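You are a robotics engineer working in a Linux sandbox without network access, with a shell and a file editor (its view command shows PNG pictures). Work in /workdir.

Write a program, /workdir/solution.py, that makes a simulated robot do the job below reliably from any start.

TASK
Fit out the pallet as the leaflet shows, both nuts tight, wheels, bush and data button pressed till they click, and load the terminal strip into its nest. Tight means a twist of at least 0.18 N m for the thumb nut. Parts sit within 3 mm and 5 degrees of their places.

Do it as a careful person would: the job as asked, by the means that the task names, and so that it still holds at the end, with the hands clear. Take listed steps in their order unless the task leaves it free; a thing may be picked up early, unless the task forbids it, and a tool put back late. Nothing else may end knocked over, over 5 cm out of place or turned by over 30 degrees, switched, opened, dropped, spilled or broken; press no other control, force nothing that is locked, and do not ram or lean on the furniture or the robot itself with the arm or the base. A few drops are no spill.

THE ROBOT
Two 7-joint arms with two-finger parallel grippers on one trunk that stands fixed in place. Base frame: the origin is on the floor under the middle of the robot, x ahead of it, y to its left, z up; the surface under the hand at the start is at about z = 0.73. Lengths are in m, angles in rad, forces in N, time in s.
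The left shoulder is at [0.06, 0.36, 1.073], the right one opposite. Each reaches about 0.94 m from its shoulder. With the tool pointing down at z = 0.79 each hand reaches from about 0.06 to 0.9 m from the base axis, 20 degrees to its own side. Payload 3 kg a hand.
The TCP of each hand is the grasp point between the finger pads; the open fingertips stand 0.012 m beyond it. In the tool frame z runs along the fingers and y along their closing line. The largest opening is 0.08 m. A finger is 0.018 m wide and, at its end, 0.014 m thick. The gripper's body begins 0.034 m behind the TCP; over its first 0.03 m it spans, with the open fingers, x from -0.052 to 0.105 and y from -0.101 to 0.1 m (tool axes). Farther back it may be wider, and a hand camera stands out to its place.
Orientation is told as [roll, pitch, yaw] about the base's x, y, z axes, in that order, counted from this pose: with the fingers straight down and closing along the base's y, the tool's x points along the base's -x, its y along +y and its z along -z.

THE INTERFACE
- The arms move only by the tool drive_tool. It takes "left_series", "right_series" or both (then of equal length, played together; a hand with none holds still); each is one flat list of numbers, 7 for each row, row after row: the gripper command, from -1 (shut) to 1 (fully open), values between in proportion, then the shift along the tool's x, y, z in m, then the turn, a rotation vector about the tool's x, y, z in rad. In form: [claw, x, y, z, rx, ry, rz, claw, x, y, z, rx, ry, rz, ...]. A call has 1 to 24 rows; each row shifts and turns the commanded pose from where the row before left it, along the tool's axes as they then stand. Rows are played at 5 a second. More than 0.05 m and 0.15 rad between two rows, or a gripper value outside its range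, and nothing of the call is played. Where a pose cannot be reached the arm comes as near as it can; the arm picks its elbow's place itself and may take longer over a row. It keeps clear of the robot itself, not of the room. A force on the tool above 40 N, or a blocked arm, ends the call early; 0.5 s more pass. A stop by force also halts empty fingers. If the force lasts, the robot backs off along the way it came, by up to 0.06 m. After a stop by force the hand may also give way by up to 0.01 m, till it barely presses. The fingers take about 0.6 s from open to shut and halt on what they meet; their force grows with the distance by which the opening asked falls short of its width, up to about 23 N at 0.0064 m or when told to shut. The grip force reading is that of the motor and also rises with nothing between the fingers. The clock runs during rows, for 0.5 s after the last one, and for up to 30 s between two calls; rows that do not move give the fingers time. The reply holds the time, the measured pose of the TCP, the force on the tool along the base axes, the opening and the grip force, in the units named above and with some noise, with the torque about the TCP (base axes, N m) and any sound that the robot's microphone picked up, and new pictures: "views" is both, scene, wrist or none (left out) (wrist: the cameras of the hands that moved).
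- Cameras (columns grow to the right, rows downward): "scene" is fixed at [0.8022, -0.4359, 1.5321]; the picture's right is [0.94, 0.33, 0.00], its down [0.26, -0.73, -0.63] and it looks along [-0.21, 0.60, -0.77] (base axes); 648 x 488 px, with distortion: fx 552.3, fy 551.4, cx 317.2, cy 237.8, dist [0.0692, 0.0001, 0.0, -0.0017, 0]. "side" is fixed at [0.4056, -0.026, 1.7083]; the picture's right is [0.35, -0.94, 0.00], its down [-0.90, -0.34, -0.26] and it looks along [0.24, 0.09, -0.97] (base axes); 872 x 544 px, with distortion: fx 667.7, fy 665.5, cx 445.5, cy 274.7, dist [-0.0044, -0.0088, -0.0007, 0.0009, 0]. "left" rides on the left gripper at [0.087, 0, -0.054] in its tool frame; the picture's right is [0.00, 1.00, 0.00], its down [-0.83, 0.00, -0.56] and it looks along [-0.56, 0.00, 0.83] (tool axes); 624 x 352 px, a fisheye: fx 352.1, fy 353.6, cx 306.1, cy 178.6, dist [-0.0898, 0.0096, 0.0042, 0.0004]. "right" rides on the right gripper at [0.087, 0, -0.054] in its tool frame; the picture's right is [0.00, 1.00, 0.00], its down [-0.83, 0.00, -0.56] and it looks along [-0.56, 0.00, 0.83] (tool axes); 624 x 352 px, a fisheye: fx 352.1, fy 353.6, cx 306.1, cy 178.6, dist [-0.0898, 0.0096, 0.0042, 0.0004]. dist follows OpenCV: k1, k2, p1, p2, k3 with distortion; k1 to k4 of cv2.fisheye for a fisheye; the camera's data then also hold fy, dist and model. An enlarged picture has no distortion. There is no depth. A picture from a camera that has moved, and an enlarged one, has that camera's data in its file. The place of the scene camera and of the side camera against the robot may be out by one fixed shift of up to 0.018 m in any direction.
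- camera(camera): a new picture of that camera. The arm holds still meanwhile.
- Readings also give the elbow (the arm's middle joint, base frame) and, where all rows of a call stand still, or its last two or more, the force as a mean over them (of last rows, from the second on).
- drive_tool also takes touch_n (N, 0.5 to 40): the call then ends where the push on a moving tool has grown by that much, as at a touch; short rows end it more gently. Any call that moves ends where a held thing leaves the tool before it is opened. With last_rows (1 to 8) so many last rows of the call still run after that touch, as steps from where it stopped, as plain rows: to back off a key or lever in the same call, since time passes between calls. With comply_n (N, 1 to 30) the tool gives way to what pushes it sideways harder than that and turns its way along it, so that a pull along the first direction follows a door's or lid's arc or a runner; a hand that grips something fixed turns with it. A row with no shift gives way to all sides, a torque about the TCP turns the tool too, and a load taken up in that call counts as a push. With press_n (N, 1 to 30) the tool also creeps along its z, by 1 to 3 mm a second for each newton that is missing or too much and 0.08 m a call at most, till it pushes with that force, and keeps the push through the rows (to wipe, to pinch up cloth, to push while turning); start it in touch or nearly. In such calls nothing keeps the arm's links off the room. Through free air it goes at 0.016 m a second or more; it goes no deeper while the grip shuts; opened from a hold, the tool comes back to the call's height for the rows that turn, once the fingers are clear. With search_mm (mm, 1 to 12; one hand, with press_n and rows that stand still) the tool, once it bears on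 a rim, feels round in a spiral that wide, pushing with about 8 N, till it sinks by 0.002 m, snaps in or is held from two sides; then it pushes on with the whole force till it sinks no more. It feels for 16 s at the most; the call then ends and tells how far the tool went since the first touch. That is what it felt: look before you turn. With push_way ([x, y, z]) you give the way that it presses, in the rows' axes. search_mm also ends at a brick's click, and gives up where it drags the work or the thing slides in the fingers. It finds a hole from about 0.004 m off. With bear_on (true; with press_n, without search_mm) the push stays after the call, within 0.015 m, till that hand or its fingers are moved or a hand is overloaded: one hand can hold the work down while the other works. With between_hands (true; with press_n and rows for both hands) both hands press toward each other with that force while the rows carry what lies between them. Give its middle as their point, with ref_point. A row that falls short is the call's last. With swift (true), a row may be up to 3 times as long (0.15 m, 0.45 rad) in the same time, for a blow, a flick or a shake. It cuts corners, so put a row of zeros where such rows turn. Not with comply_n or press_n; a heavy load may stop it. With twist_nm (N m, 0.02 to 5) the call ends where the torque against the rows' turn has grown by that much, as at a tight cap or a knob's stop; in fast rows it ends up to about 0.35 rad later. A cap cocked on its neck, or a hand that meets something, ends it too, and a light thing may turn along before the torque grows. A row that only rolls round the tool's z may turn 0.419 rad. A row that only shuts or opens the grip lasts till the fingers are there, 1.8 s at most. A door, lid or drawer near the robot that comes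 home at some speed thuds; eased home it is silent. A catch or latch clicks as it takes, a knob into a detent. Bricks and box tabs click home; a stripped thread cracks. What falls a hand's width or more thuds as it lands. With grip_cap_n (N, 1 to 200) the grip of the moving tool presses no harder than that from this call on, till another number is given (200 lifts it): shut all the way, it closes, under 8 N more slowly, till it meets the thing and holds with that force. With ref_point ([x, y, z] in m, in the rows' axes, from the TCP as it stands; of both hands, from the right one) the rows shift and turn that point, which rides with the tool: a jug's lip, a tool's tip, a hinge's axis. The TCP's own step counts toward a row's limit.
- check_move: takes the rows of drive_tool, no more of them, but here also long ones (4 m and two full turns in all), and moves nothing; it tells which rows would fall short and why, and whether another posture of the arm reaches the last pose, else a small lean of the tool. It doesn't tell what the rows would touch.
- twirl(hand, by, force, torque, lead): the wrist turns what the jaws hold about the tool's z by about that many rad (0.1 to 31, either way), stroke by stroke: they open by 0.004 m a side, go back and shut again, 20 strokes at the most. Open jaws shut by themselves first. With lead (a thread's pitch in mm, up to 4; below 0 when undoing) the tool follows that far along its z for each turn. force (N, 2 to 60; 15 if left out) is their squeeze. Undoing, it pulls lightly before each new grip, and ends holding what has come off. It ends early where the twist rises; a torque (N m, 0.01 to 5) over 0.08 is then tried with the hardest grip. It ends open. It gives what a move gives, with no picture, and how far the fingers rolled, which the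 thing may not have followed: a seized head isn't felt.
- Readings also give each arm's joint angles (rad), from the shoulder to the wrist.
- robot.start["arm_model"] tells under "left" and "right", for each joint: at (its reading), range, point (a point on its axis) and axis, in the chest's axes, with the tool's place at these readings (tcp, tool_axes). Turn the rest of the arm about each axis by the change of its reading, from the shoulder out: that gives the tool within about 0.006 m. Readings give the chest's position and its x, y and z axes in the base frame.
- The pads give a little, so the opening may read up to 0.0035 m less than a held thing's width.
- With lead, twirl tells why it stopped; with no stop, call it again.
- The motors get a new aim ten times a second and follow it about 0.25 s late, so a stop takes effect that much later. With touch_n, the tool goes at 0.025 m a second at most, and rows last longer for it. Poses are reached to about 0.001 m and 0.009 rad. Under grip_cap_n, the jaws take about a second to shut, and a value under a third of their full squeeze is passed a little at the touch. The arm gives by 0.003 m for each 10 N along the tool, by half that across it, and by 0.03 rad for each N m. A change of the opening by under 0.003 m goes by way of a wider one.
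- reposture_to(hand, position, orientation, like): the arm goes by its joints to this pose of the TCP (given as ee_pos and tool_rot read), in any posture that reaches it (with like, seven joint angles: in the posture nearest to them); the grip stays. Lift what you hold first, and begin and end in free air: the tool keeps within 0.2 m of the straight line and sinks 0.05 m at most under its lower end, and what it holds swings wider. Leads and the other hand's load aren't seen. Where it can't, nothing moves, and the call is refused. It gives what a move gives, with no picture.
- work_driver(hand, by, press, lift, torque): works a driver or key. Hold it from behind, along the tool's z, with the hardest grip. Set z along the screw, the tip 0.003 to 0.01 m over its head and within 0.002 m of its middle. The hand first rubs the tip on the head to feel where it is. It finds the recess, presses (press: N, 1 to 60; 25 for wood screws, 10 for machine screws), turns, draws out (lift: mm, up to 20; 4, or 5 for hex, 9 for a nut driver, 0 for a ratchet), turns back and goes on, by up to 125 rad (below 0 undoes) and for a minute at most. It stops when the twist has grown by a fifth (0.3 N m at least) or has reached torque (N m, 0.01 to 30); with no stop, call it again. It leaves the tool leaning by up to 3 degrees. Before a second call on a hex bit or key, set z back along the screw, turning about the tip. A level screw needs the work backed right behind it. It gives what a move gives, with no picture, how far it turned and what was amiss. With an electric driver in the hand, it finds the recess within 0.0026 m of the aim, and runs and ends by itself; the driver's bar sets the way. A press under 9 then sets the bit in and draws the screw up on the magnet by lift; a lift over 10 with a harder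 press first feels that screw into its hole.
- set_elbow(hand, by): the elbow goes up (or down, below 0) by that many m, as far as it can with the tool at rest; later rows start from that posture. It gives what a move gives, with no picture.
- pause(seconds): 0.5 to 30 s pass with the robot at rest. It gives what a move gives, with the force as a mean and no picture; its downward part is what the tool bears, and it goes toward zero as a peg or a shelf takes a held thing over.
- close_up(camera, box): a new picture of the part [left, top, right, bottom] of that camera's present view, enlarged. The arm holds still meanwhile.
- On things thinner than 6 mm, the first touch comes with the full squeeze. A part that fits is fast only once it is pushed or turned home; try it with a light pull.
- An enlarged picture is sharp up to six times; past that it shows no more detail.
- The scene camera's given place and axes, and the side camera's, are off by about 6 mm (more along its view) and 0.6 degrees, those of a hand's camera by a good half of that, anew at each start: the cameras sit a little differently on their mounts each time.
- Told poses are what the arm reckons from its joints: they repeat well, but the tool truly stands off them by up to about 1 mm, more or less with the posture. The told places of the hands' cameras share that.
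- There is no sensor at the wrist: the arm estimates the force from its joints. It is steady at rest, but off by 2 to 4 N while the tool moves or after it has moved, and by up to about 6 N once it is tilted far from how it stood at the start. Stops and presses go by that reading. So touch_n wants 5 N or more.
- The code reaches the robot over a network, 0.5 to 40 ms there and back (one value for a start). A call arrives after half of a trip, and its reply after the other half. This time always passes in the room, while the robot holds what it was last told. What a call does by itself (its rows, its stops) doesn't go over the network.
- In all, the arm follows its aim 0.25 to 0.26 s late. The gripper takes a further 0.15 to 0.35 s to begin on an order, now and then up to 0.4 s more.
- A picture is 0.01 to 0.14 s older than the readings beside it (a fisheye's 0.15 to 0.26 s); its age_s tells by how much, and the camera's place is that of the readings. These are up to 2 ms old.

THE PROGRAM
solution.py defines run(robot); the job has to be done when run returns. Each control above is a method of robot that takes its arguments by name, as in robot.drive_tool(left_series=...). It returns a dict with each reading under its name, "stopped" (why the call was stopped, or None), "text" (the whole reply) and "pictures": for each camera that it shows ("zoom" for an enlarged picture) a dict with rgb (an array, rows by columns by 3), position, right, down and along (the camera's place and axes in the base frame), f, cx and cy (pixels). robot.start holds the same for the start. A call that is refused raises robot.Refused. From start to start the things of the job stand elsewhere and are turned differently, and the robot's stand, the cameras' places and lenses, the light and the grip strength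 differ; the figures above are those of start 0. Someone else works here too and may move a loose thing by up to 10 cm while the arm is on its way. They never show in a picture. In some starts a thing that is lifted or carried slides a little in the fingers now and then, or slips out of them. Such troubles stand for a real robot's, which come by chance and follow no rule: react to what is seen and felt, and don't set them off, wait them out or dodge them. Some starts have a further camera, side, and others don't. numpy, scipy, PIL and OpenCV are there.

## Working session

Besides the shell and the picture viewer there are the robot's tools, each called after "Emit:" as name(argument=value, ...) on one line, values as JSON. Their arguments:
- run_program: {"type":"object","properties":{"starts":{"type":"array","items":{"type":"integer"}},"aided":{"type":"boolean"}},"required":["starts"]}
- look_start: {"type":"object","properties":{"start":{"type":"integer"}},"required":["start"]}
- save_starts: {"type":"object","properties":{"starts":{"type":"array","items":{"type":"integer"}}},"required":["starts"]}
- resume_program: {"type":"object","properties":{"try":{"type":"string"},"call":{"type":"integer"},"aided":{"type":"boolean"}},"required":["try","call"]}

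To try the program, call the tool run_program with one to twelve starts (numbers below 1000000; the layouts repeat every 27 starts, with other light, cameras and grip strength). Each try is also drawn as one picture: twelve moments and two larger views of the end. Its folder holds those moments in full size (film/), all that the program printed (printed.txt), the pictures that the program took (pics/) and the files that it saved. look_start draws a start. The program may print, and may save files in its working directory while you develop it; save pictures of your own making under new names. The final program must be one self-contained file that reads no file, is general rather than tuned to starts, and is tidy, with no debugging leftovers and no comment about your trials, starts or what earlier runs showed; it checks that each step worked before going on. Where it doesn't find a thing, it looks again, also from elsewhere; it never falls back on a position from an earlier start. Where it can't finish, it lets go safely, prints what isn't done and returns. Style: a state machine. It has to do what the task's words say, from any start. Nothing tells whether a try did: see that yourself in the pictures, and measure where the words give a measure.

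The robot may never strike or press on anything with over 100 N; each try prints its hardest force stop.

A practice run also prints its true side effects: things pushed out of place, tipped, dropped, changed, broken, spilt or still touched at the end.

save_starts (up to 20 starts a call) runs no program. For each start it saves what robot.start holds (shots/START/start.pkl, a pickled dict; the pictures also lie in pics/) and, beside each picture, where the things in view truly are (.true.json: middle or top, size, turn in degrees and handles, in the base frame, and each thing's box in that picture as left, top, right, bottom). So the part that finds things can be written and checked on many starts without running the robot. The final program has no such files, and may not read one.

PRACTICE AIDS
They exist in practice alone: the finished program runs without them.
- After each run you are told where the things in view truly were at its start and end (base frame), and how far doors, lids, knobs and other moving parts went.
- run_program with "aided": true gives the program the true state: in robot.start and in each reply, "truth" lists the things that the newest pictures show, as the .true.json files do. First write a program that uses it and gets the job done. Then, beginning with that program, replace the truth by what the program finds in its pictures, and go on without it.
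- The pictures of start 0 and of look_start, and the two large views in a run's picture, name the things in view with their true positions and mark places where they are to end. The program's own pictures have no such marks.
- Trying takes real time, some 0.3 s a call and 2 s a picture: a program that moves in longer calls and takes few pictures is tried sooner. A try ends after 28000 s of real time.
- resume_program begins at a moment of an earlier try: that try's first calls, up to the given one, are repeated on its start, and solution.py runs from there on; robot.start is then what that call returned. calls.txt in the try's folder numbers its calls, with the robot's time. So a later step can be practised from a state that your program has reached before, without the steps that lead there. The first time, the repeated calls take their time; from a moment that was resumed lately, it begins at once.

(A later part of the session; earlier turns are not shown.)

```bash
cd /workdir && wc -l src/* *.py && cat src/h_job.py
```

```text
   105 src/a_geometry.py
   237 src/b_shapes.py
   200 src/c_vision.py
   265 src/d_arm.py
   164 src/e_bench.py
   209 src/f_finding.py
   339 src/g_planning.py
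   557 src/h_job.py
    45 ba.py
  2076 built.py
    22 ck.py
    21 dev.py
    30 drop.py
     9 ds.py
     5 ed.py
    37 ik.py
    23 lg.py
    54 lib0.py
     6 mk.py
    69 mock.py
    13 mos.py
     9 pp.py
    10 sh.py
  1903 sol_024.py
  2205 solution.py
    17 st.py
    14 t1.py
    32 t10.py
    32 t10b.py
    50 t11.py
    21 t12.py
    28 t13.py
    18 t14.py
    31 t2.py
    31 t3.py
    23 t4.py
    11 t5.py
    21 t6.py
    30 t7.py
     5 t8.py
    10 t9.py
    20 tab.py
    99 tail.py
    26 tri.py
    68 xl.py
  9200 total


# ---------------------------------------------------------------- looking round the table

# Where a hand's camera looks over the board from: its place in the board's frame.
FIRST_STATIONS = ((-0.21, 0.27, 0.36), (-0.21, 0, 0.36), (-0.21, -0.24, 0.36))
FURTHER_STATIONS = ((-0.2, -0.36, 0.27), (-0.2, -0.12, 0.27), (-0.2, 0.12, 0.27), (-0.2, 0.36, 0.27),
                    (-0.09, 0.3, 0.3), (-0.09, 0, 0.3), (-0.09, -0.3, 0.3))
SEARCH_ORDER = (NEST, STRIP, NUT, BUTTON, BUSH, WHEEL, FLAG, DOWEL)


def matched(kind, where, like):
    """Of all poses in which a part looks as it does in the first, the nearest to the second."""
    if kind.reversible and where[:3, 2] @ like[:3, 2] < 0:
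        where = where @ pose(rotation=about_x(math.pi))
    if kind.spins == ROUND:
        return pose(where[:3, 3], swing(like[:3, 2], where[:3, 2]) @ like[:3, :3])
    poses = spun(kind, [where])
    return poses[turn_between(poses, like).argmin()]


def misfit(kind, where, like):
    """How far, and by what angle, a part is from a pose."""
    change = difference(matched(kind, where, like), like)
    return np.linalg.norm(change[:3]), np.linalg.norm(change[3:])


def seen_standing(kind, where, view, sunk=0.3):
    """The part that the view shows standing in a hole near that pose, give or take so many mm in height."""
    start = view.best_shift(kind.shape, where, 4 * MM)
    return Part(kind, *fit(kind.shape, start, [view], (3, 3, sunk, 1.5, 1.5, 3), (2, 1.5, 1, 0.6, 0.4), prior=where))


def look_again(arm, bench, part):
    """The part as the arm's camera now sees it near its known place."""
    kind, ground = part.kind, bench.ground()
    view = arm.close_up(part.pose[:3, 3], kind.radius + 12 * MM, bench.near_things(part))
    if bench.in_holder(part):
        return seen_standing(kind, levelled(part.pose), view)
    guesses = [settle(kind, start, view, ground) for start in (part.pose, view.best_shift(kind.shape, part.pose, 6 * MM))]
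    if max(score for _, score in guesses) < 0.75:
        where, score = identify(kind, part.pose, view, ground, thorough=True)
        guesses.append((where, score - 0.08))
    return Part(kind, *max(guesses, key=lambda guess: guess[1]))


def search_holders(arm, bench, overview):
    for kind, where in bench.holders():
        known = any(distance(where, part.pose) < 0.01 for part in bench.loose)
        if not known and kind in bench.missing() and overview.shows(apply(where, kind.shape.skin)).all():
            found = seen_standing(kind, where, arm.close_up(where[:3, 3], kind.radius + 12 * MM, bench.near_things()))
            if found.score >= RECOGNISED:
                bench.enter(found)


def search_table(arm, bench, overview, everywhere):
    """Takes a close look at whatever has the colour and size of a part that is needed."""
    middle, half = ((0.04, 0.02), (0.22, 0.53)) if everywhere else ((0.015, 0.055), (0.185, 0.445))
    plan = Plan(overview, apply(bench.board, [*middle, 6 * MM]), half, MM)
    known = [(part.kind.shape, part.pose) for part in bench.loose if part.score > 0.8 or bench.in_holder(part)]
    for shape, where in [(HOLDERS, bench.board), (LEAFLET, bench.leaflet), *bench.fitted(), *known]:
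        plan.cover(shape, where)
    if not everywhere:
        plan.colours["white"] &= ~plan.outline(PALLET, bench.pallet, 3 * MM)
    ground = bench.ground()
    for kind in SEARCH_ORDER:
        unsure = len(bench.open_seats(kind)) - sum(shape is kind.shape for shape, _ in known)
        for _ in range(unsure + 2 if unsure and (everywhere or kind not in (DOWEL, FLAG)) else 0):
            spot = plan.best_spot(kind)
            if spot is None or unsure == 0:
                break
            view = arm.close_up(spot[:3, 3], kind.radius + 12 * MM, [(HOLDERS, bench.board), (PALLET, bench.pallet)])
            found = Part(kind, *identify(kind, spot, view, ground, thorough=everywhere))
            plan.colours[kind.colour] &= ~plan.outline(kind.shape, spot, 2 * MM)
            if found.score >= RECOGNISED:
                bench.enter(found)
                plan.cover(kind.shape, found.pose)
                unsure -= found.score > 0.8


def measure_pallet(arm, bench, point, load=()):
    """Takes a wide picture round the point, and refines the pallet's pose by it. Returns the view."""
    view = arm.close_up(point, 0.11, [*bench.fitted(), *load])
    level = pose([*bench.pallet[:2, 3], PLATE_TOP], about_z(yaw_of(bench.pallet)))
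    unmoved = fit(PALLET, level, [view], (0.4, 0.4, 0.15, 0.05, 0.05, 0.2), (2, 1.5, 1, 0.6, 0.4))
    moved = fit(PALLET, level, [view], (3, 3, 0.6, 0.1, 0.1, 1.5), (4, 2.5, 1.5, 1, 0.6, 0.4))
    where, score = moved if moved[1] > unmoved[1] + 0.1 else unmoved
    if score > 0.4:
        bench.pallet = where
    elif not load:
        raise Mishap("the pallet is not where it was")
    return view


def measure_seated(view, bench, seat, lift=0):
    """The part that the view shows in a seat, or so many mm short of it."""
    view.screens = view.screens[:1] + bench.near_things(seat)
    start = raised(seat.on(bench.pallet), lift * MM)
    return Part(seat.kind, *fit(seat.kind.shape, start, [view], (1, 1, 1.5, 2, 2, 2), (1.5, 1, 0.6, 0.4)))


def fell_into(view, bench, seat):
    """Whether the view shows a part in a seat that was left open."""
    parts = [(measure_seated(view, bench, seat, lift), lift) for lift in ((0, 2.5, 5) if seat.kind.clicks else (0,))]
    return any(part.score > 0.65 and sits_right(Part(part.kind, raised(part.pose, -lift * MM)), bench, seat)
               for part, lift in parts)


def sits_right(part, bench, seat):
    shift, angle = misfit(part.kind, part.pose, seat.on(bench.pallet))
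    return part.score > 0.45 and shift < 2.5 * MM and angle < 4.5 * DEG


def measure_held(arm, kind, held):
    """How a part sits in the fingers, in the tool's frame, given how it did; it may have swung or slid. None if unclear."""
    tool, pad = arm.pose, pose((0, 0, PAD_POINT * MM))
    view = arm.close_up((tool @ held)[:3, 3], kind.radius + 8 * MM)
    guesses = []
    for angle, slide in itertools.product(range(-36, 37, 6), (0, 2.5, 5, -2.5)):
        start = raised(tool @ pad @ pose(rotation=about_y(angle * DEG)) @ inverse(pad) @ held, -slide * MM)
        where, score = fit(kind.shape, start, [view], (1.5, 0.4, 0.5, 1, 4, 1), (2, 1.2, 0.7, 0.4), axes=tool[:3, :3])
        guesses.append((score - abs(angle) / 400 - abs(slide) / 60, where))
    score, where = max(guesses, key=lambda guess: guess[0])
    return inverse(tool) @ matched(kind, where, tool @ held) if score > 0.4 else None


# ---------------------------------------------------------------- the state machine

class State(Enum):
    FIND_KIT = auto()
    CALIBRATE = auto()
    SURVEY = auto()
    CHOOSE = auto()
    PULL_PALLET = auto()
    APPROACH = auto()
    GRASP = auto()
    CARRY = auto()
    INSERT = auto()
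    SET_DOWN = auto()
    CHECK = auto()
    PRESS = auto()
    TIGHTEN = auto()
    INSPECT = auto()
    RECOVER = auto()
    GIVE_UP = auto()
    FINISH = auto()
    END = auto()


MOST_MISHAPS = 15
NUT_RUN = 6  # mm that a nut goes down its stud till it is tight
NUT_GRIP_HEIGHT = 0.0327
NUT_OPENING = (NUT.width + 2 * RELEASE_PLAY) * MM
NUT_STEP = [0, 0, 0.1 * MM, 0, 0, math.pi / 8]
LEAST_HALF_TURNS, MOST_HALF_TURNS = 13, 18
NUT_SQUEEZE = 28  # N; the fingers slip round a nut at 0.0115 N m for each N, so at 0.22 N m even with a weak grip


def is_held(arm, width):
    return -3.6 < arm.opening / MM - width < 1.5


def fingers_slip(arm):
    """Turns on in small steps. The fingers rise and fall over the nut's lobes only if it stands up to their twist."""
    openings = []
    for _ in range(13):
        arm.play(arm.own_rows([[0, 0, 0, 0, 0, 5 * DEG]]))
        openings.append(arm.opening)
    middle = (max(openings) + min(openings)) / 2
    sides = [opening > middle for opening in openings if abs(opening - middle) > 0.08 * MM]
    return np.count_nonzero(np.diff(sides)) >= 3


class Job:
    """Each state is a method of the same name that does its step, checks it and returns the next state."""

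    def __init__(self, robot):
        self.robot = robot
        self.readings = dict(robot.start, clicks=0)
        self.arms = [Arm(robot, hand, self.readings) for hand in HANDS]
        self.bench = Bench()
        self.planner = Planner(self.arms, self.bench)
        self.calibrated = self.approved = False
        self.move = None  # the move under way
        self.held = None  # its part's pose in the tool's frame, while it is held
        self.tries = 0    # of the present step
        self.mishaps = []

    def run(self):
        state = State.FIND_KIT
        while state is not State.END:
            try:
                state = getattr(self, state.name.lower())()
            except (Mishap, self.robot.Refused) as trouble:
                print(f"{state.name}: {trouble}")
                self.mishaps.append(state)
                spare = MOST_MISHAPS + 2 - len(self.mishaps)
                state = State.RECOVER if spare > 0 else State.GIVE_UP if spare == 0 else State.END
        undone = [seat.kind.name for seat in self.bench.seats if not seat.done] or ["the last check"]
        print("The pallet is fitted out." if self.approved else "Not done: " + ", ".join(undone))

    def fly(self, arm, goal, load=None):
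        """Brings a hand over all things to the goal and to rest."""
        arm.follow(route(arm, goal, self.bench.terrain(), load), self.bench.wall)

    def park(self, arm):
        if distance(arm.aim, arm.home) > 0.02:
            self.fly(arm, arm.home)

    def travel(self, arm, goal, load=None):
        """Brings one hand to the goal, with the other one out of its way."""
        for other in self.arms:
            if other is not arm:
                self.park(other)
        self.fly(arm, goal, load)

    def look_from(self, eye, side):
        """Puts the camera of the hand on that side at a place. Returns the arm and what it sees."""
        arm = self.arms[0 if side >= 0 else 1]
        arm.set_opening(0.08)
        self.travel(arm, pose(eye - TOOL_DOWN @ arm.mount[:3, 3], TOOL_DOWN))
        return arm, arm.overview()

    def look_at_pallet(self, arm, turn_by):
        middle = self.bench.pallet[:3, 3]
        viewpoint = self.planner.viewpoint(arm, middle, 0.24, turn_by)
        if viewpoint is None:
            raise Mishap(f"the {arm.hand} hand has no view of the pallet")
        arm.set_opening(0.08)
        self.travel(arm, viewpoint)
        return middle

    def find_kit(self):
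        for eye in np.array([(0.5, 0.085, 1.14), (0.56, 0.085, 1.2), (0.5, -0.12, 1.2), (0.5, 0.28, 1.2)]):
            _, view = self.look_from(eye, eye[1])
            board = find_board(view)
            pallet = None if board is None else find_pallet(view, board)
            if pallet is not None:
                self.bench.board, self.bench.pallet, self.bench.leaflet = board, pallet, find_leaflet([view], board)
                return State.INSPECT if self.calibrated else State.CALIBRATE
        raise Mishap("the kit's board and the pallet are not to be seen")

    def calibrate(self):
        for arm in reversed(self.arms):
            views = [arm.close_up(self.look_at_pallet(arm, turn_by), 0.11) for turn_by in (0, -1, 1)]
            start, _ = fit(PALLET, self.bench.pallet, views[:1], (10, 10, 0.1, 0.05, 0.05, 3), (12, 8, 5, 3))
            correction, pallet = calibrate(views, PALLET, pose([*start[:2, 3], PLATE_TOP], about_z(yaw_of(start))))
            if agreement(PALLET, pallet, views) < 0.5:
                raise Mishap(f"the {arm.hand} camera's pictures of the pallet do not agree")
            arm.correction, self.bench.pallet = correction, pallet
        self.calibrated = True
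        return State.SURVEY

    def survey(self):
        bench = self.bench
        bench.loose = []
        for station in FIRST_STATIONS + FURTHER_STATIONS:
            arm, view = self.look_from(apply(bench.board, station), station[1])
            if station in FIRST_STATIONS:
                bench.board = fit(BOARD, bench.board, [view], (5, 5, 0.1, 0.05, 0.05, 0.5), (8, 5, 3, 2))[0]
                bench.leaflet = fit(LEAFLET, bench.leaflet, [view], (4, 4, 0.1, 0.05, 0.05, 0.5), (8, 5, 3))[0]
            search_holders(arm, bench, view)
            search_table(arm, bench, view, everywhere=station not in FIRST_STATIONS)
            if not bench.missing() and station not in FIRST_STATIONS[:-1]:
                return State.CHOOSE
        raise Mishap("not found: " + ", ".join(kind.name for kind in bench.missing()))

    def choose(self):
        bench, planner = self.bench, self.planner
        seat = next((seat for seat in bench.seats if not seat.done), None)
        if seat is None:
            return State.INSPECT
        if bench.unfinished():
            return State.TIGHTEN if bench.unfinished().kind is NUT else State.PRESS
        if not any(other.filled for other in bench.seats) and planner.pallet_pull(0.016):
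            lane = [(PALLET, shifted(bench.pallet, [-planner.pallet_pull(0.024), 0, 0]))]
            in_lane = [part for part in bench.loose
                       if Terrain(lane).under(apply(part.pose, part.kind.shape.skin), 12).max() > BOARD_TOP]
            if not in_lane:
                return State.PULL_PALLET
            moves = (planner.fetching(part, None, lane) for part in in_lane)
        else:
            moves = (planner.fetching(*pair) for pair in planner.pairing(bench.parts(seat.kind), bench.open_seats(seat.kind)))
        self.move = next(filter(None, moves), None)
        if self.move is None:
            raise Mishap(f"there is no way to go on with the {seat.kind.name}")
        return State.APPROACH

    def pull_pallet(self):
        """Both hands lift the pallet by its front posts and bring it within easy reach."""
        bench, pull = self.bench, self.planner.pallet_pull(0.024)
        grips = [self.planner.post_grip(arm) for arm in self.arms]
        if any(grip is None for grip in grips):
            raise Mishap("the pallet's posts are out of reach")
        self.park(self.arms[1])
        for arm, grip in zip(self.arms, grips):
            arm.set_opening(0.024)
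            self.fly(arm, raised(grip, 0.03))
            if arm.feel_to(grip, 9):
                raise Mishap("a finger met something beside the pallet's post")
        for arm in self.arms:
            arm.work_fingers(0)
            if not 4 * MM < arm.opening < 10 * MM:
                raise Mishap("a hand missed the pallet's post")
        for shift, step in ((5 * MM * UP, 2 * MM), ([-pull, 0, 0], 5 * MM), (-5 * MM * UP, 2 * MM)):
            move_together(self.arms, shift, step)
        bench.pallet = shifted(bench.pallet, [-pull, 0, 0])
        for arm in self.arms:
            arm.work_fingers(0.018)
        move_together(self.arms, 0.05 * UP, 0.02)
        measure_pallet(self.arms[0], bench, self.look_at_pallet(self.arms[0], 0))
        return State.CHOOSE

    def approach(self):
        move = self.move
        arm, part = move.arm, move.part
        arm.set_opening((move.grip.width + 2 * move.play) * MM)
        self.travel(arm, raised(move.pick @ pose((0, 0, -0.025)), 0.025))
        seen = look_again(arm, self.bench, part)
        if seen.score < 0.45:
            raise Mishap(f"the {part.kind.name} is not where it was")
        shift, angle = misfit(part.kind, seen.pose, part.pose)
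        move.pick = matched(part.kind, seen.pose, part.pose) @ inverse(part.pose) @ move.pick
        part.pose = seen.pose
        if shift < 2.5 * MM and angle < 6 * DEG:
            return State.GRASP
        self.tries += 1
        if self.tries > 3:
            raise Mishap(f"the looks at the {part.kind.name} do not agree")
        return State.CHOOSE

    def grasp(self):
        move = self.move
        arm, kind = move.arm, move.part.kind
        self.tries = self.readings["clicks"] = 0
        arm.move(raised(move.pick, 0.022), settle=2)
        if arm.feel_to(move.pick, 9):
            self.planner.failed.append(move.pick)
            raise Mishap(f"a finger met something beside the {kind.name}")
        arm.work_fingers(0)
        if not is_held(arm, move.grip.width):
            raise Mishap(f"the fingers missed the {kind.name}")
        self.bench.loose.remove(move.part)
        self.held = shifted(inverse(move.grip.tool), (inverse(arm.pose) @ move.pick)[:3, 3] * [1, 0, 1])
        arm.move(raised(arm.aim, 0.016), step=0.004)
        return State.CARRY

    def carry(self):
        """Brings the part over its target, and sees how the two lie to each other."""
        move, bench = self.move, self.bench
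        arm, kind = move.arm, move.part.kind
        skin = apply(self.held, kind.shape.skin)
        self.travel(arm, raised(move.target, (kind.travel + 12) * MM) @ inverse(self.held), skin)
        if not is_held(arm, move.grip.width):
            raise Mishap(f"the {kind.name} slipped out of the fingers")
        held = measure_held(arm, kind, self.held)
        if held is None and move.seat:
            raise Mishap(f"the {kind.name} has shifted in the fingers")
        self.held = self.held if held is None else held
        if not move.seat:
            return State.SET_DOWN
        load = [(kind.shape, arm.pose @ self.held)]
        view = measure_pallet(arm, bench, move.target[:3, 3], load)
        target = move.seat.on(bench.pallet)
        if kind is STRIP:
            seat = next(seat for seat in bench.seats if seat.kind is NEST)
            view.screens = view.screens[:1] + load + bench.fitted(seat)
            nest, _ = fit(NEST.shape, seat.on(bench.pallet), [view], (0.7, 0.7, 0.2, 0.1, 0.1, 0.7), (1.2, 0.8, 0.5, 0.4))
            target = nest @ inverse(seat.on(bench.pallet)) @ target
        move.target = matched(kind, target, arm.pose @ self.held)
        goal = move.target @ inverse(self.held)
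        if turn_between(goal[None], arm.aim)[0] > 7 * DEG and not self.planner.allows(arm, goal, move.grip.width):
            raise Mishap(f"the {kind.name} has swung too far in the fingers")
        return State.INSERT

    def insert(self):
        move = self.move
        arm, kind = move.arm, move.part.kind
        goal = move.target @ inverse(self.held)

        def short():
            return (arm.pose[2, 3] - goal[2, 3]) / MM

        def home():
            return self.readings["clicks"] > 0 if kind.clicks else short() < 2

        def stuck():
            return short() < 0.55 * kind.travel and not home()

        arm.move(raised(goal, (kind.travel + 4) * MM), settle=2)
        arm.push_down(goal[2, 3], 6)
        if not home() and not stuck():
            arm.feel_for_hole()
        for force in (12, 20) if kind.clicks else (12,):
            if stuck():
                arm.push_down(goal[2, 3], force)
        if stuck() and not kind.clicks:
            arm.feel_for_hole()
        if home() or stuck() and kind.clicks:
            return self.leave_in_seat()
        arm.move(raised(arm.aim, (kind.travel + 5) * MM), step=0.005)
        self.tries += 1
        if self.tries > 2:
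            self.planner.failed.append(move.target @ move.grip.tool)
            raise Mishap(f"the {kind.name} does not go home")
        return State.CARRY

    def leave_in_seat(self):
        seat = self.move.seat
        seat.fill(self.readings["clicks"] > 0)
        self.tries = 0
        self.let_go()
        return State.PRESS if seat.kind.clicks and not seat.done else State.CHECK

    def let_go(self):
        arm = self.move.arm
        arm.work_fingers((self.move.grip.width + 2 * RELEASE_PLAY) * MM)
        self.held = None
        arm.move(raised(arm.aim, 0.015), raised(arm.aim, 0.045), step=0.012, settle=3)

    def set_down(self):
        move = self.move
        arm, kind = move.arm, move.part.kind
        goal = matched(kind, move.target, arm.pose @ self.held) @ inverse(self.held)
        arm.move(raised(goal, 0.015))
        arm.push_down(goal[2, 3], 6)
        if self.bench.in_holder(Part(kind, move.target)) and arm.pose[2, 3] > goal[2, 3] + 3 * MM:
            arm.feel_for_hole()
        self.let_go()
        part = Part(kind, righted(kind, levelled(move.target)))
        self.bench.loose.append(part)
        seen = look_again(arm, self.bench, part)
        if seen.score < 0.45:
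            raise Mishap(f"the {kind.name} did not stay where it was put")
        part.pose = seen.pose
        return State.CHOOSE

    def check(self):
        bench, seat = self.bench, self.move.seat
        view = measure_pallet(self.move.arm, bench, seat.on(bench.pallet)[:3, 3])
        if not sits_right(measure_seated(view, bench, seat), bench, seat):
            raise Mishap(f"the {seat.kind.name} does not show in its seat")
        return State.CHOOSE

    def press(self):
        """Presses with the fingertips on a part that is in its seat but has not clicked."""
        seat = self.bench.unfinished()
        arm, goal = self.planner.pressing(seat)
        arm.set_opening(PRESS_OPENING * MM)
        self.travel(arm, raised(goal, 0.015))
        self.readings["clicks"] = 0
        for force in (12, 22):
            if not self.readings["clicks"]:
                arm.push_down(goal[2, 3], force)
        down = arm.pose[2, 3] < goal[2, 3] + 1.5 * MM
        arm.move(raised(goal, 0.04), step=0.012)
        seat.efforts += 1
        if not self.readings["clicks"] and not (down and seat.efforts > 1):
            raise Mishap(f"the {seat.kind.name} does not click")
        seat.done = True
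        return State.CHOOSE

    def tighten(self):
        bench, seat = self.bench, self.bench.unfinished()
        point = apply(bench.pallet, [*np.array(seat.at) * MM, NUT_GRIP_HEIGHT])
        arm = min(self.arms, key=lambda arm: np.linalg.norm(arm.shoulder - point))
        rotation = tool_rotation(arm.bearing(point) + arm.side * np.mean(arm.roll_range) + math.pi / 2)
        arm.set_opening(NUT_OPENING)
        self.travel(arm, raised(pose(point, rotation), 0.035))
        measure_pallet(arm, bench, point)
        start = pose(apply(bench.pallet, [*np.array(seat.at) * MM, NUT_GRIP_HEIGHT]), rotation)
        arm.move(raised(start, 0.02), settle=2)
        if arm.feel_to(start, 9):
            raise Mishap("a finger met something beside the thumb nut")
        slipped = any(self.half_turn(arm, start, seat) for _ in range(MOST_HALF_TURNS))
        arm.move(raised(start, 0.015), raised(start, 0.04), step=0.012, settle=3)
        nut = measure_seated(measure_pallet(arm, bench, point), bench, seat)
        if not sits_right(nut, bench, seat) or not slipped and nut.pose[2, 3] > seat.on(bench.pallet)[2, 3] + 0.4 * MM:
            raise Mishap("the thumb nut is not down on the nest")
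        seat.done = True
        return State.CHOOSE

    @staticmethod
    def half_turn(arm, start, seat):
        """Grips the nut, turns it, lets go and turns back. Returns whether it has proved tight."""
        seat.efforts += 1
        testing = seat.efforts >= LEAST_HALF_TURNS
        arm.set_opening(0)
        arm.play(arm.still(1) + arm.own_rows([NUT_STEP] * (5 if testing else 8)), grip_cap_n=NUT_SQUEEZE)
        seat.height = NUT.seated - NUT_RUN * min(seat.efforts / LEAST_HALF_TURNS, 1)
        gripped = is_held(arm, NUT.width)
        tight = gripped and testing and fingers_slip(arm)
        arm.set_opening(NUT_OPENING)
        arm.play(arm.still(1) + arm.rows_back(start))
        if not gripped:
            raise Mishap("the thumb nut is not in the fingers")
        return tight

    def inspect(self):
        """Looks the pallet over from several sides; a seat that is empty from all of them is opened again."""
        bench = self.bench
        doubtful = [seat for seat in bench.seats if seat.filled]
        for arm, turn_by in itertools.product(self.arms, (0, -1, 1)):
            view = measure_pallet(arm, bench, self.look_at_pallet(arm, turn_by))
            doubtful = [seat for seat in doubtful if not sits_right(measure_seated(view, bench, seat), bench, seat)]
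            if not doubtful:
                break
        last = self.move and self.move.seat
        if last and not last.filled and fell_into(view, bench, last):
            last.fill(clicked=False)
        for seat in doubtful:
            seat.filled, seat.done, seat.height = False, False, seat.kind.seated
        self.approved = all(seat.done for seat in bench.seats)
        return State.FINISH if self.approved else State.SURVEY

    def recover(self):
        """Puts down what is still held, gets the hands clear, and takes stock."""
        self.planner.doubt += 0.5
        self.tries = 0
        if self.held is not None and self.move.seat and self.readings["clicks"]:
            return self.leave_in_seat()
        if self.held is not None and is_held(self.move.arm, self.move.grip.width):
            return self.put_aside()
        self.held = None
        for arm in self.arms:
            if arm.pose[2, 3] < PLATE_TOP + 0.06:
                arm.work_fingers(max(arm.opening + 6 * MM, (arm.claw + 1) * 0.04))
                arm.move(raised(arm.aim, 0.05), step=0.012, settle=2)
        if self.approved or len(self.mishaps) >= MOST_MISHAPS:
            return State.FINISH
        return State.INSPECT if self.calibrated and self.mishaps[-1] is not State.INSPECT else State.FIND_KIT

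    def put_aside(self):
        move, terrain = self.move, self.bench.terrain()
        for spots in self.planner.stopovers(move.part, ()):
            cost, target = self.planner.placing(move.arm, move.part.kind, move.grip, terrain, spots, move.arm.aim)
            if np.isfinite(cost):
                break
        else:
            target = move.pick @ inverse(move.grip.tool)
        move.target, move.seat = target, None
        return State.CARRY

    def give_up(self):
        """Lowers what is still held onto whatever is under it, and lets go only once it rests there."""
        if self.held is not None and self.move.arm.push_down(TABLE_TOP + 0.01, 6):
            self.let_go()
        return State.FINISH

    def finish(self):
        for arm in self.arms:
            self.park(arm)
        return State.END


def run(robot):
    Job(robot).run()
```

```bash
cd /workdir && cat src/f_finding.py
```

```text
# ---------------------------------------------------------------- finding things

# Log brightness, log red/green and log blue/green, each less that of the kit's green board.
PALETTE = {"board": (0, 0, 0), "table": (0.25, 0.15, 0.13), "grey": (0.45, 0.26, 0.05),
           "black": (-0.6, 0.18, 0.25), "yellow": (0.1, 0.44, -0.55), "orange": (0.1, 0.8, -0.3),
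           "red": (0, 0.9, 0.12), "blue": (0.1, -0.03, 0.36)}
BOARD_TONE = np.float32([4.45, -0.25, -0.03])
RECOGNISED = 0.55


def colours_of(tone):
    """For each name of the palette, where that is the nearest colour."""
    apart = [(((tone - np.float32(entry)) * np.float32([0.22, 1, 1])) ** 2).sum(-1) for entry in PALETTE.values()]
    nearest = np.argmin(apart, 0)
    return {name: nearest == index for index, name in enumerate(PALETTE)}


class Plan:
    """A picture redrawn on a level as seen from straight above, and sorted into colours."""

    def __init__(self, view, middle, half, cell, board_tone=None):
        self.view, self.cell = view, cell
        self.corner = middle - np.array([*half, 0])
        counts = (2 * np.array(half) / cell).astype(int)
        self.points = self.point(np.stack(np.indices(counts), -1))
        pixels = view.project(self.points.reshape(-1, 3)).reshape(*counts, 2).astype(np.float32)
        self.open = ((pixels > 1) & (pixels < view.size - 2)).all(-1)
        for shape, where in view.screens:
            self.cover(shape, where, 10 * MM)
        red, green, blue = cv2.split(cv2.remap(view.log, pixels, None, cv2.INTER_LINEAR))
        tone = np.stack([(red + green + blue) / 3, red - green, blue - green], -1)
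        if board_tone is None:
            on_board = colours_of(tone - BOARD_TONE)["board"] & self.open
            board_tone = np.median(tone[on_board], 0) if on_board.sum() > 2000 else BOARD_TONE
        self.board_tone = board_tone
        self.colours = colours_of(tone - board_tone)
        light = np.clip((tone[..., 0] - board_tone[0]) * self.open * 100 + 100, 0, 255).astype(np.uint8)
        around = cv2.medianBlur(light, 2 * round(30 * MM / cell) + 1)
        self.colours["white"] = self.colours["grey"] & (light > around.astype(int) + 12)

    def point(self, cells):
        return self.corner + np.concatenate([cells, np.zeros_like(cells[..., :1])], -1) * self.cell

    def disc(self, radius):
        return cv2.getStructuringElement(cv2.MORPH_ELLIPSE, (2 * round(radius / self.cell) + 1,) * 2)

    def outline(self, shape, where, margin=0.0):
        """Where a thing appears on the plan."""
        mask, eye = np.zeros(self.points.shape[:2], np.uint8), self.view.eye
        for hull in shape.hulls():
            rays = unit(apply(where, hull) - eye)
            points = eye + rays * (self.corner[2] - eye[2]) / np.minimum(rays[:, 2:], -0.05)
            cells = ((points - self.corner)[:, 1::-1] / self.cell).round().astype(np.int32)
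            cv2.fillConvexPoly(mask, cv2.convexHull(cells), 1)
        return cv2.dilate(mask, self.disc(margin)) > 0

    def cover(self, shape, where, margin=3 * MM):
        """Leaves a known thing out of all further search."""
        self.open &= ~self.outline(shape, where, margin)

    def rectangle(self, mask):
        """The level pose, long side along y, and the size of the largest patch."""
        count, labels, stats, _ = cv2.connectedComponentsWithStats(mask.astype(np.uint8))
        if count < 2:
            return None, np.zeros(2)
        label = 1 + stats[1:, cv2.CC_STAT_AREA].argmax()
        middle, size, angle = cv2.minAreaRect(np.argwhere(labels == label).astype(np.float32))
        yaw = wrap(2 * (angle + 90 * (size[0] > size[1])) * DEG) / 2
        return pose(self.point(np.array(middle)), about_z(yaw)), np.sort(size) * self.cell

    def best_spot(self, kind):
        """The level pose where the plan looks most like that kind of part, or None."""
        mask = (self.colours[kind.colour] & self.open).astype(np.uint8)
        if kind.spins == ROUND:
            radius = kind.width * MM / 2
            inner, outer, hole = self.disc(0.8 * radius), self.disc(1.5 * radius), self.disc(0.4 * radius)
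            inner, rim, hole = (np.pad(part, (len(outer) - len(part)) // 2) for part in (inner, self.disc(1.15 * radius), hole))
            kernel = (inner - hole) / (inner - hole).sum() - (outer - rim) / (outer - rim).sum() * 0.8
            share = cv2.GaussianBlur(cv2.filter2D(mask.astype(np.float32), -1, kernel), (0, 0), 1.5 * MM / self.cell)
            return pose(self.points.reshape(-1, 3)[share.argmax()]) if share.max() > 0.42 else None
        mask = cv2.morphologyEx(mask, cv2.MORPH_CLOSE, self.disc(4 * MM))
        return self.rectangle(cv2.morphologyEx(mask, cv2.MORPH_OPEN, self.disc(max(kind.width, 10) * MM / 3)))[0]


def find_board(view):
    plan = Plan(view, np.array([0.75, 0.05, BOARD_TOP]), (0.3, 0.6), 2 * MM)
    green = cv2.morphologyEx((plan.colours["board"] & plan.open).astype(np.uint8), cv2.MORPH_OPEN, plan.disc(3 * MM))
    where, size = plan.rectangle(green)
    if np.abs(size - 2 * MM * np.array(BOARD_HALF)).max() > 25 * MM:
        return None
    return fit(BOARD, where, [view], (15, 15, 0.1, 0.05, 0.05, 2), (12, 8, 5, 3))[0]


def find_pallet(view, board):
    """The pallet as a grey plate or, with parts on it, as the large patch that is not the board."""
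    plan = Plan(view, raised(board, PLATE_THICKNESS * MM)[:3, 3], (0.2, 0.33), 2 * MM)
    for mask in (plan.colours["grey"], ~plan.colours["board"]):
        mask = (mask & plan.open & plan.outline(BOARD_SLAB, board)).astype(np.uint8)
        mask = cv2.morphologyEx(mask, cv2.MORPH_CLOSE, plan.disc(2 * MM))
        where, size = plan.rectangle(cv2.morphologyEx(mask, cv2.MORPH_OPEN, plan.disc(20 * MM)))
        if np.abs(size - 2 * MM * np.array(PLATE_HALF)).max() < 20 * MM:
            return fit(PALLET, where, [view], (10, 10, 0.1, 0.05, 0.05, 4), (10, 6, 4, 2.5))[0]
    return None


def find_leaflet(views, board):
    """The leaflet behind the board: first along the board's edge by its white, then by its outline."""
    behind = board @ pose((BOARD_HALF[0] * MM + 8 * MM, 0, -BOARD_THICKNESS * MM))
    votes = 0
    for view in views:
        plan = Plan(view, apply(behind, [0.03, 0, 0.035]), (0.008, 0.4), 2 * MM, Plan(
            view, board[:3, 3], (0.12, 0.3), 3 * MM).board_tone)
        votes = votes + ((1.0 * ~(plan.colours["table"] | plan.colours["board"]) - 0.5) * plan.open).sum(0)
    best = np.convolve(votes, np.ones(LEAFLET_HALF_WIDTH + 1), "same").argmax()
    start = shifted(behind, [0, plan.points[0, best, 1] - behind[1, 3], 0])
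    return fit(LEAFLET, start, views, (8, 10, 0.1, 0.05, 0.05, 1.5), (12, 8, 5, 3))[0]


def postures(kind, heading):
    """The ways that a part may lie, the likeliest first. heading is its long side's turn."""
    if kind.spins == ROUND:
        rings = ((0, 1), (20, 8), (38, 10), (56, 12), (90, 18), (180, 1))
        return [about_z(2 * math.pi * index / count) @ about_x(tilt * DEG)
                for tilt, count in rings for index in range(count)]
    if kind is FLAG:
        return [about_z(heading + yaw * DEG) @ about_y(tilt * DEG)
                for tilt, yaws in ((0, (0, 90)), (90, range(0, 180, 15))) for yaw in yaws]
    tilts = (np.eye(3), about_x(8 * DEG), about_x(-8 * DEG), about_y(15 * DEG), about_y(-15 * DEG),
             about_y(90 * DEG), about_y(180 * DEG))
    return [about_z(heading + yaw) @ tilt for tilt in tilts for yaw in (0, math.pi)]


def odd_postures(kind, heading):
    """The ways that a part may lie when it has fallen against something."""
    if kind.spins == ROUND:
        rings = ((72, 16), (108, 16), (125, 12), (142, 10), (160, 8))
        return [about_z(2 * math.pi * index / count) @ about_x(tilt * DEG)
                for tilt, count in rings for index in range(count)]
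    if kind is FLAG:
        angles = itertools.product(range(0, 180, 20), (0, -25, 25, -50, 50), (45, 70, 90, 110, 135))
    else:
        yaws = [half + yaw for half in range(0, 360 // kind.spins, 180) for yaw in (0, -9, 9)]
        angles = itertools.product(yaws, (0, -10, 10, -20, 20), (0, -20, 20, -40, 40, -60, 60))
    return [about_z(heading + yaw * DEG) @ about_x(slope * DEG) @ about_y(roll * DEG) for yaw, slope, roll in angles]


def righted(kind, where):
    """The same pose, told with the part's z up where both ends are alike and a round part's x level."""
    if kind.reversible and where[2, 2] < 0:
        where = where @ pose(rotation=about_x(math.pi))
    if kind.spins != ROUND:
        return where
    axis = where[:3, 2]
    bearing = math.atan2(axis[0], -axis[1]) if abs(axis[2]) < 0.9999 else 0.0
    return pose(where[:3, 3], about_z(bearing) @ about_x(angle_between(axis, UP)))


def levelled(where):
    """The nearest pose that has one of its axes upright."""
    axis = where[:3, np.abs(where[2, :3]).argmax()]
    return pose(where[:3, 3], swing(axis, UP * np.sign(axis[2])) @ where[:3, :3])


def lowered(shape, where, view, ground):
    """The pose, moved along the line of sight till the part lies on the ground."""
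    sight = (where[:3, 3] - view.eye) / (where[2, 3] - view.eye[2])
    shifts = np.outer(np.arange(TABLE_TOP, PLATE_TOP + 0.06, MM) - where[2, 3], sight)
    gaps = ground.gap(apply(where, shape.skin) + shifts[:, None], -3)
    first = np.argmax(gaps > 0)
    return shifted(where, shifts[first] - sight * min(gaps[first], MM))


def settle(kind, where, view, ground):
    """Refines the pose of a loose part, which lies level if it nearly does. Returns it and its agreement."""
    shape, reaches = kind.shape, (1.5, 1, 0.6, 0.4)
    where, score = fit(shape, where, [view], (3, 3, 1.5, 10, 10, 10), reaches, prior=lowered(shape, where, view, ground))
    on_flat = np.ptp(ground.under(apply(where, shape.skin), 2)) < 2 * MM
    if np.linalg.norm(difference(levelled(where), where)[3:]) < (25 if on_flat else 10) * DEG:
        level = lowered(shape, levelled(where), view, ground)
        level, level_score = fit(shape, level, [view], (3, 3, 0.4, 0.1, 0.1, 10), reaches)
        if level_score > score - (0.12 if on_flat else 0.05):
            where, score = level, level_score
    return righted(kind, where), score


def identify(kind, spot, view, ground, thorough):
    """How a part lies that the view shows near the spot: its pose and agreement."""
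    def merit(guess):
        where, score = guess
        return (score - 0.3) * math.sqrt(len(view.edge_samples(shape, where)[0])) * (1 + 0.08 * where[2, 2])

    def search(rotations, reach, slack, reaches):
        guesses = []
        for rotation in rotations:
            where = lowered(shape, pose(spot[:3, 3], rotation), view, ground)
            where = lowered(shape, view.best_shift(shape, where, reach * MM), view, ground)
            guesses.append(fit(shape, where, [view], slack, reaches))
        likeliest = sorted(guesses, key=merit, reverse=True)[:5]
        return max((settle(kind, where, view, ground) for where, _ in likeliest), key=merit)

    shape, large = kind.shape, kind.width >= 30
    plain = search(postures(kind, yaw_of(spot)), 9, (4, 4, 1.5, 8, 8, 8), (3, 2, 1, 0.6) if large else (1.5, 1, 0.6))
    if plain[1] > 0.7 or not thorough:
        return plain
    odd = search(odd_postures(kind, yaw_of(spot)), 16, (6, 6, 10 if large else 2, 10, 10, 10),
                 (6, 4, 2.5, 1.5, 1, 0.6) if large else (2, 1.5, 1, 0.6))
    return odd if odd[1] > max(0.75 if large else 0.65, plain[1] + 0.12) else plain
```

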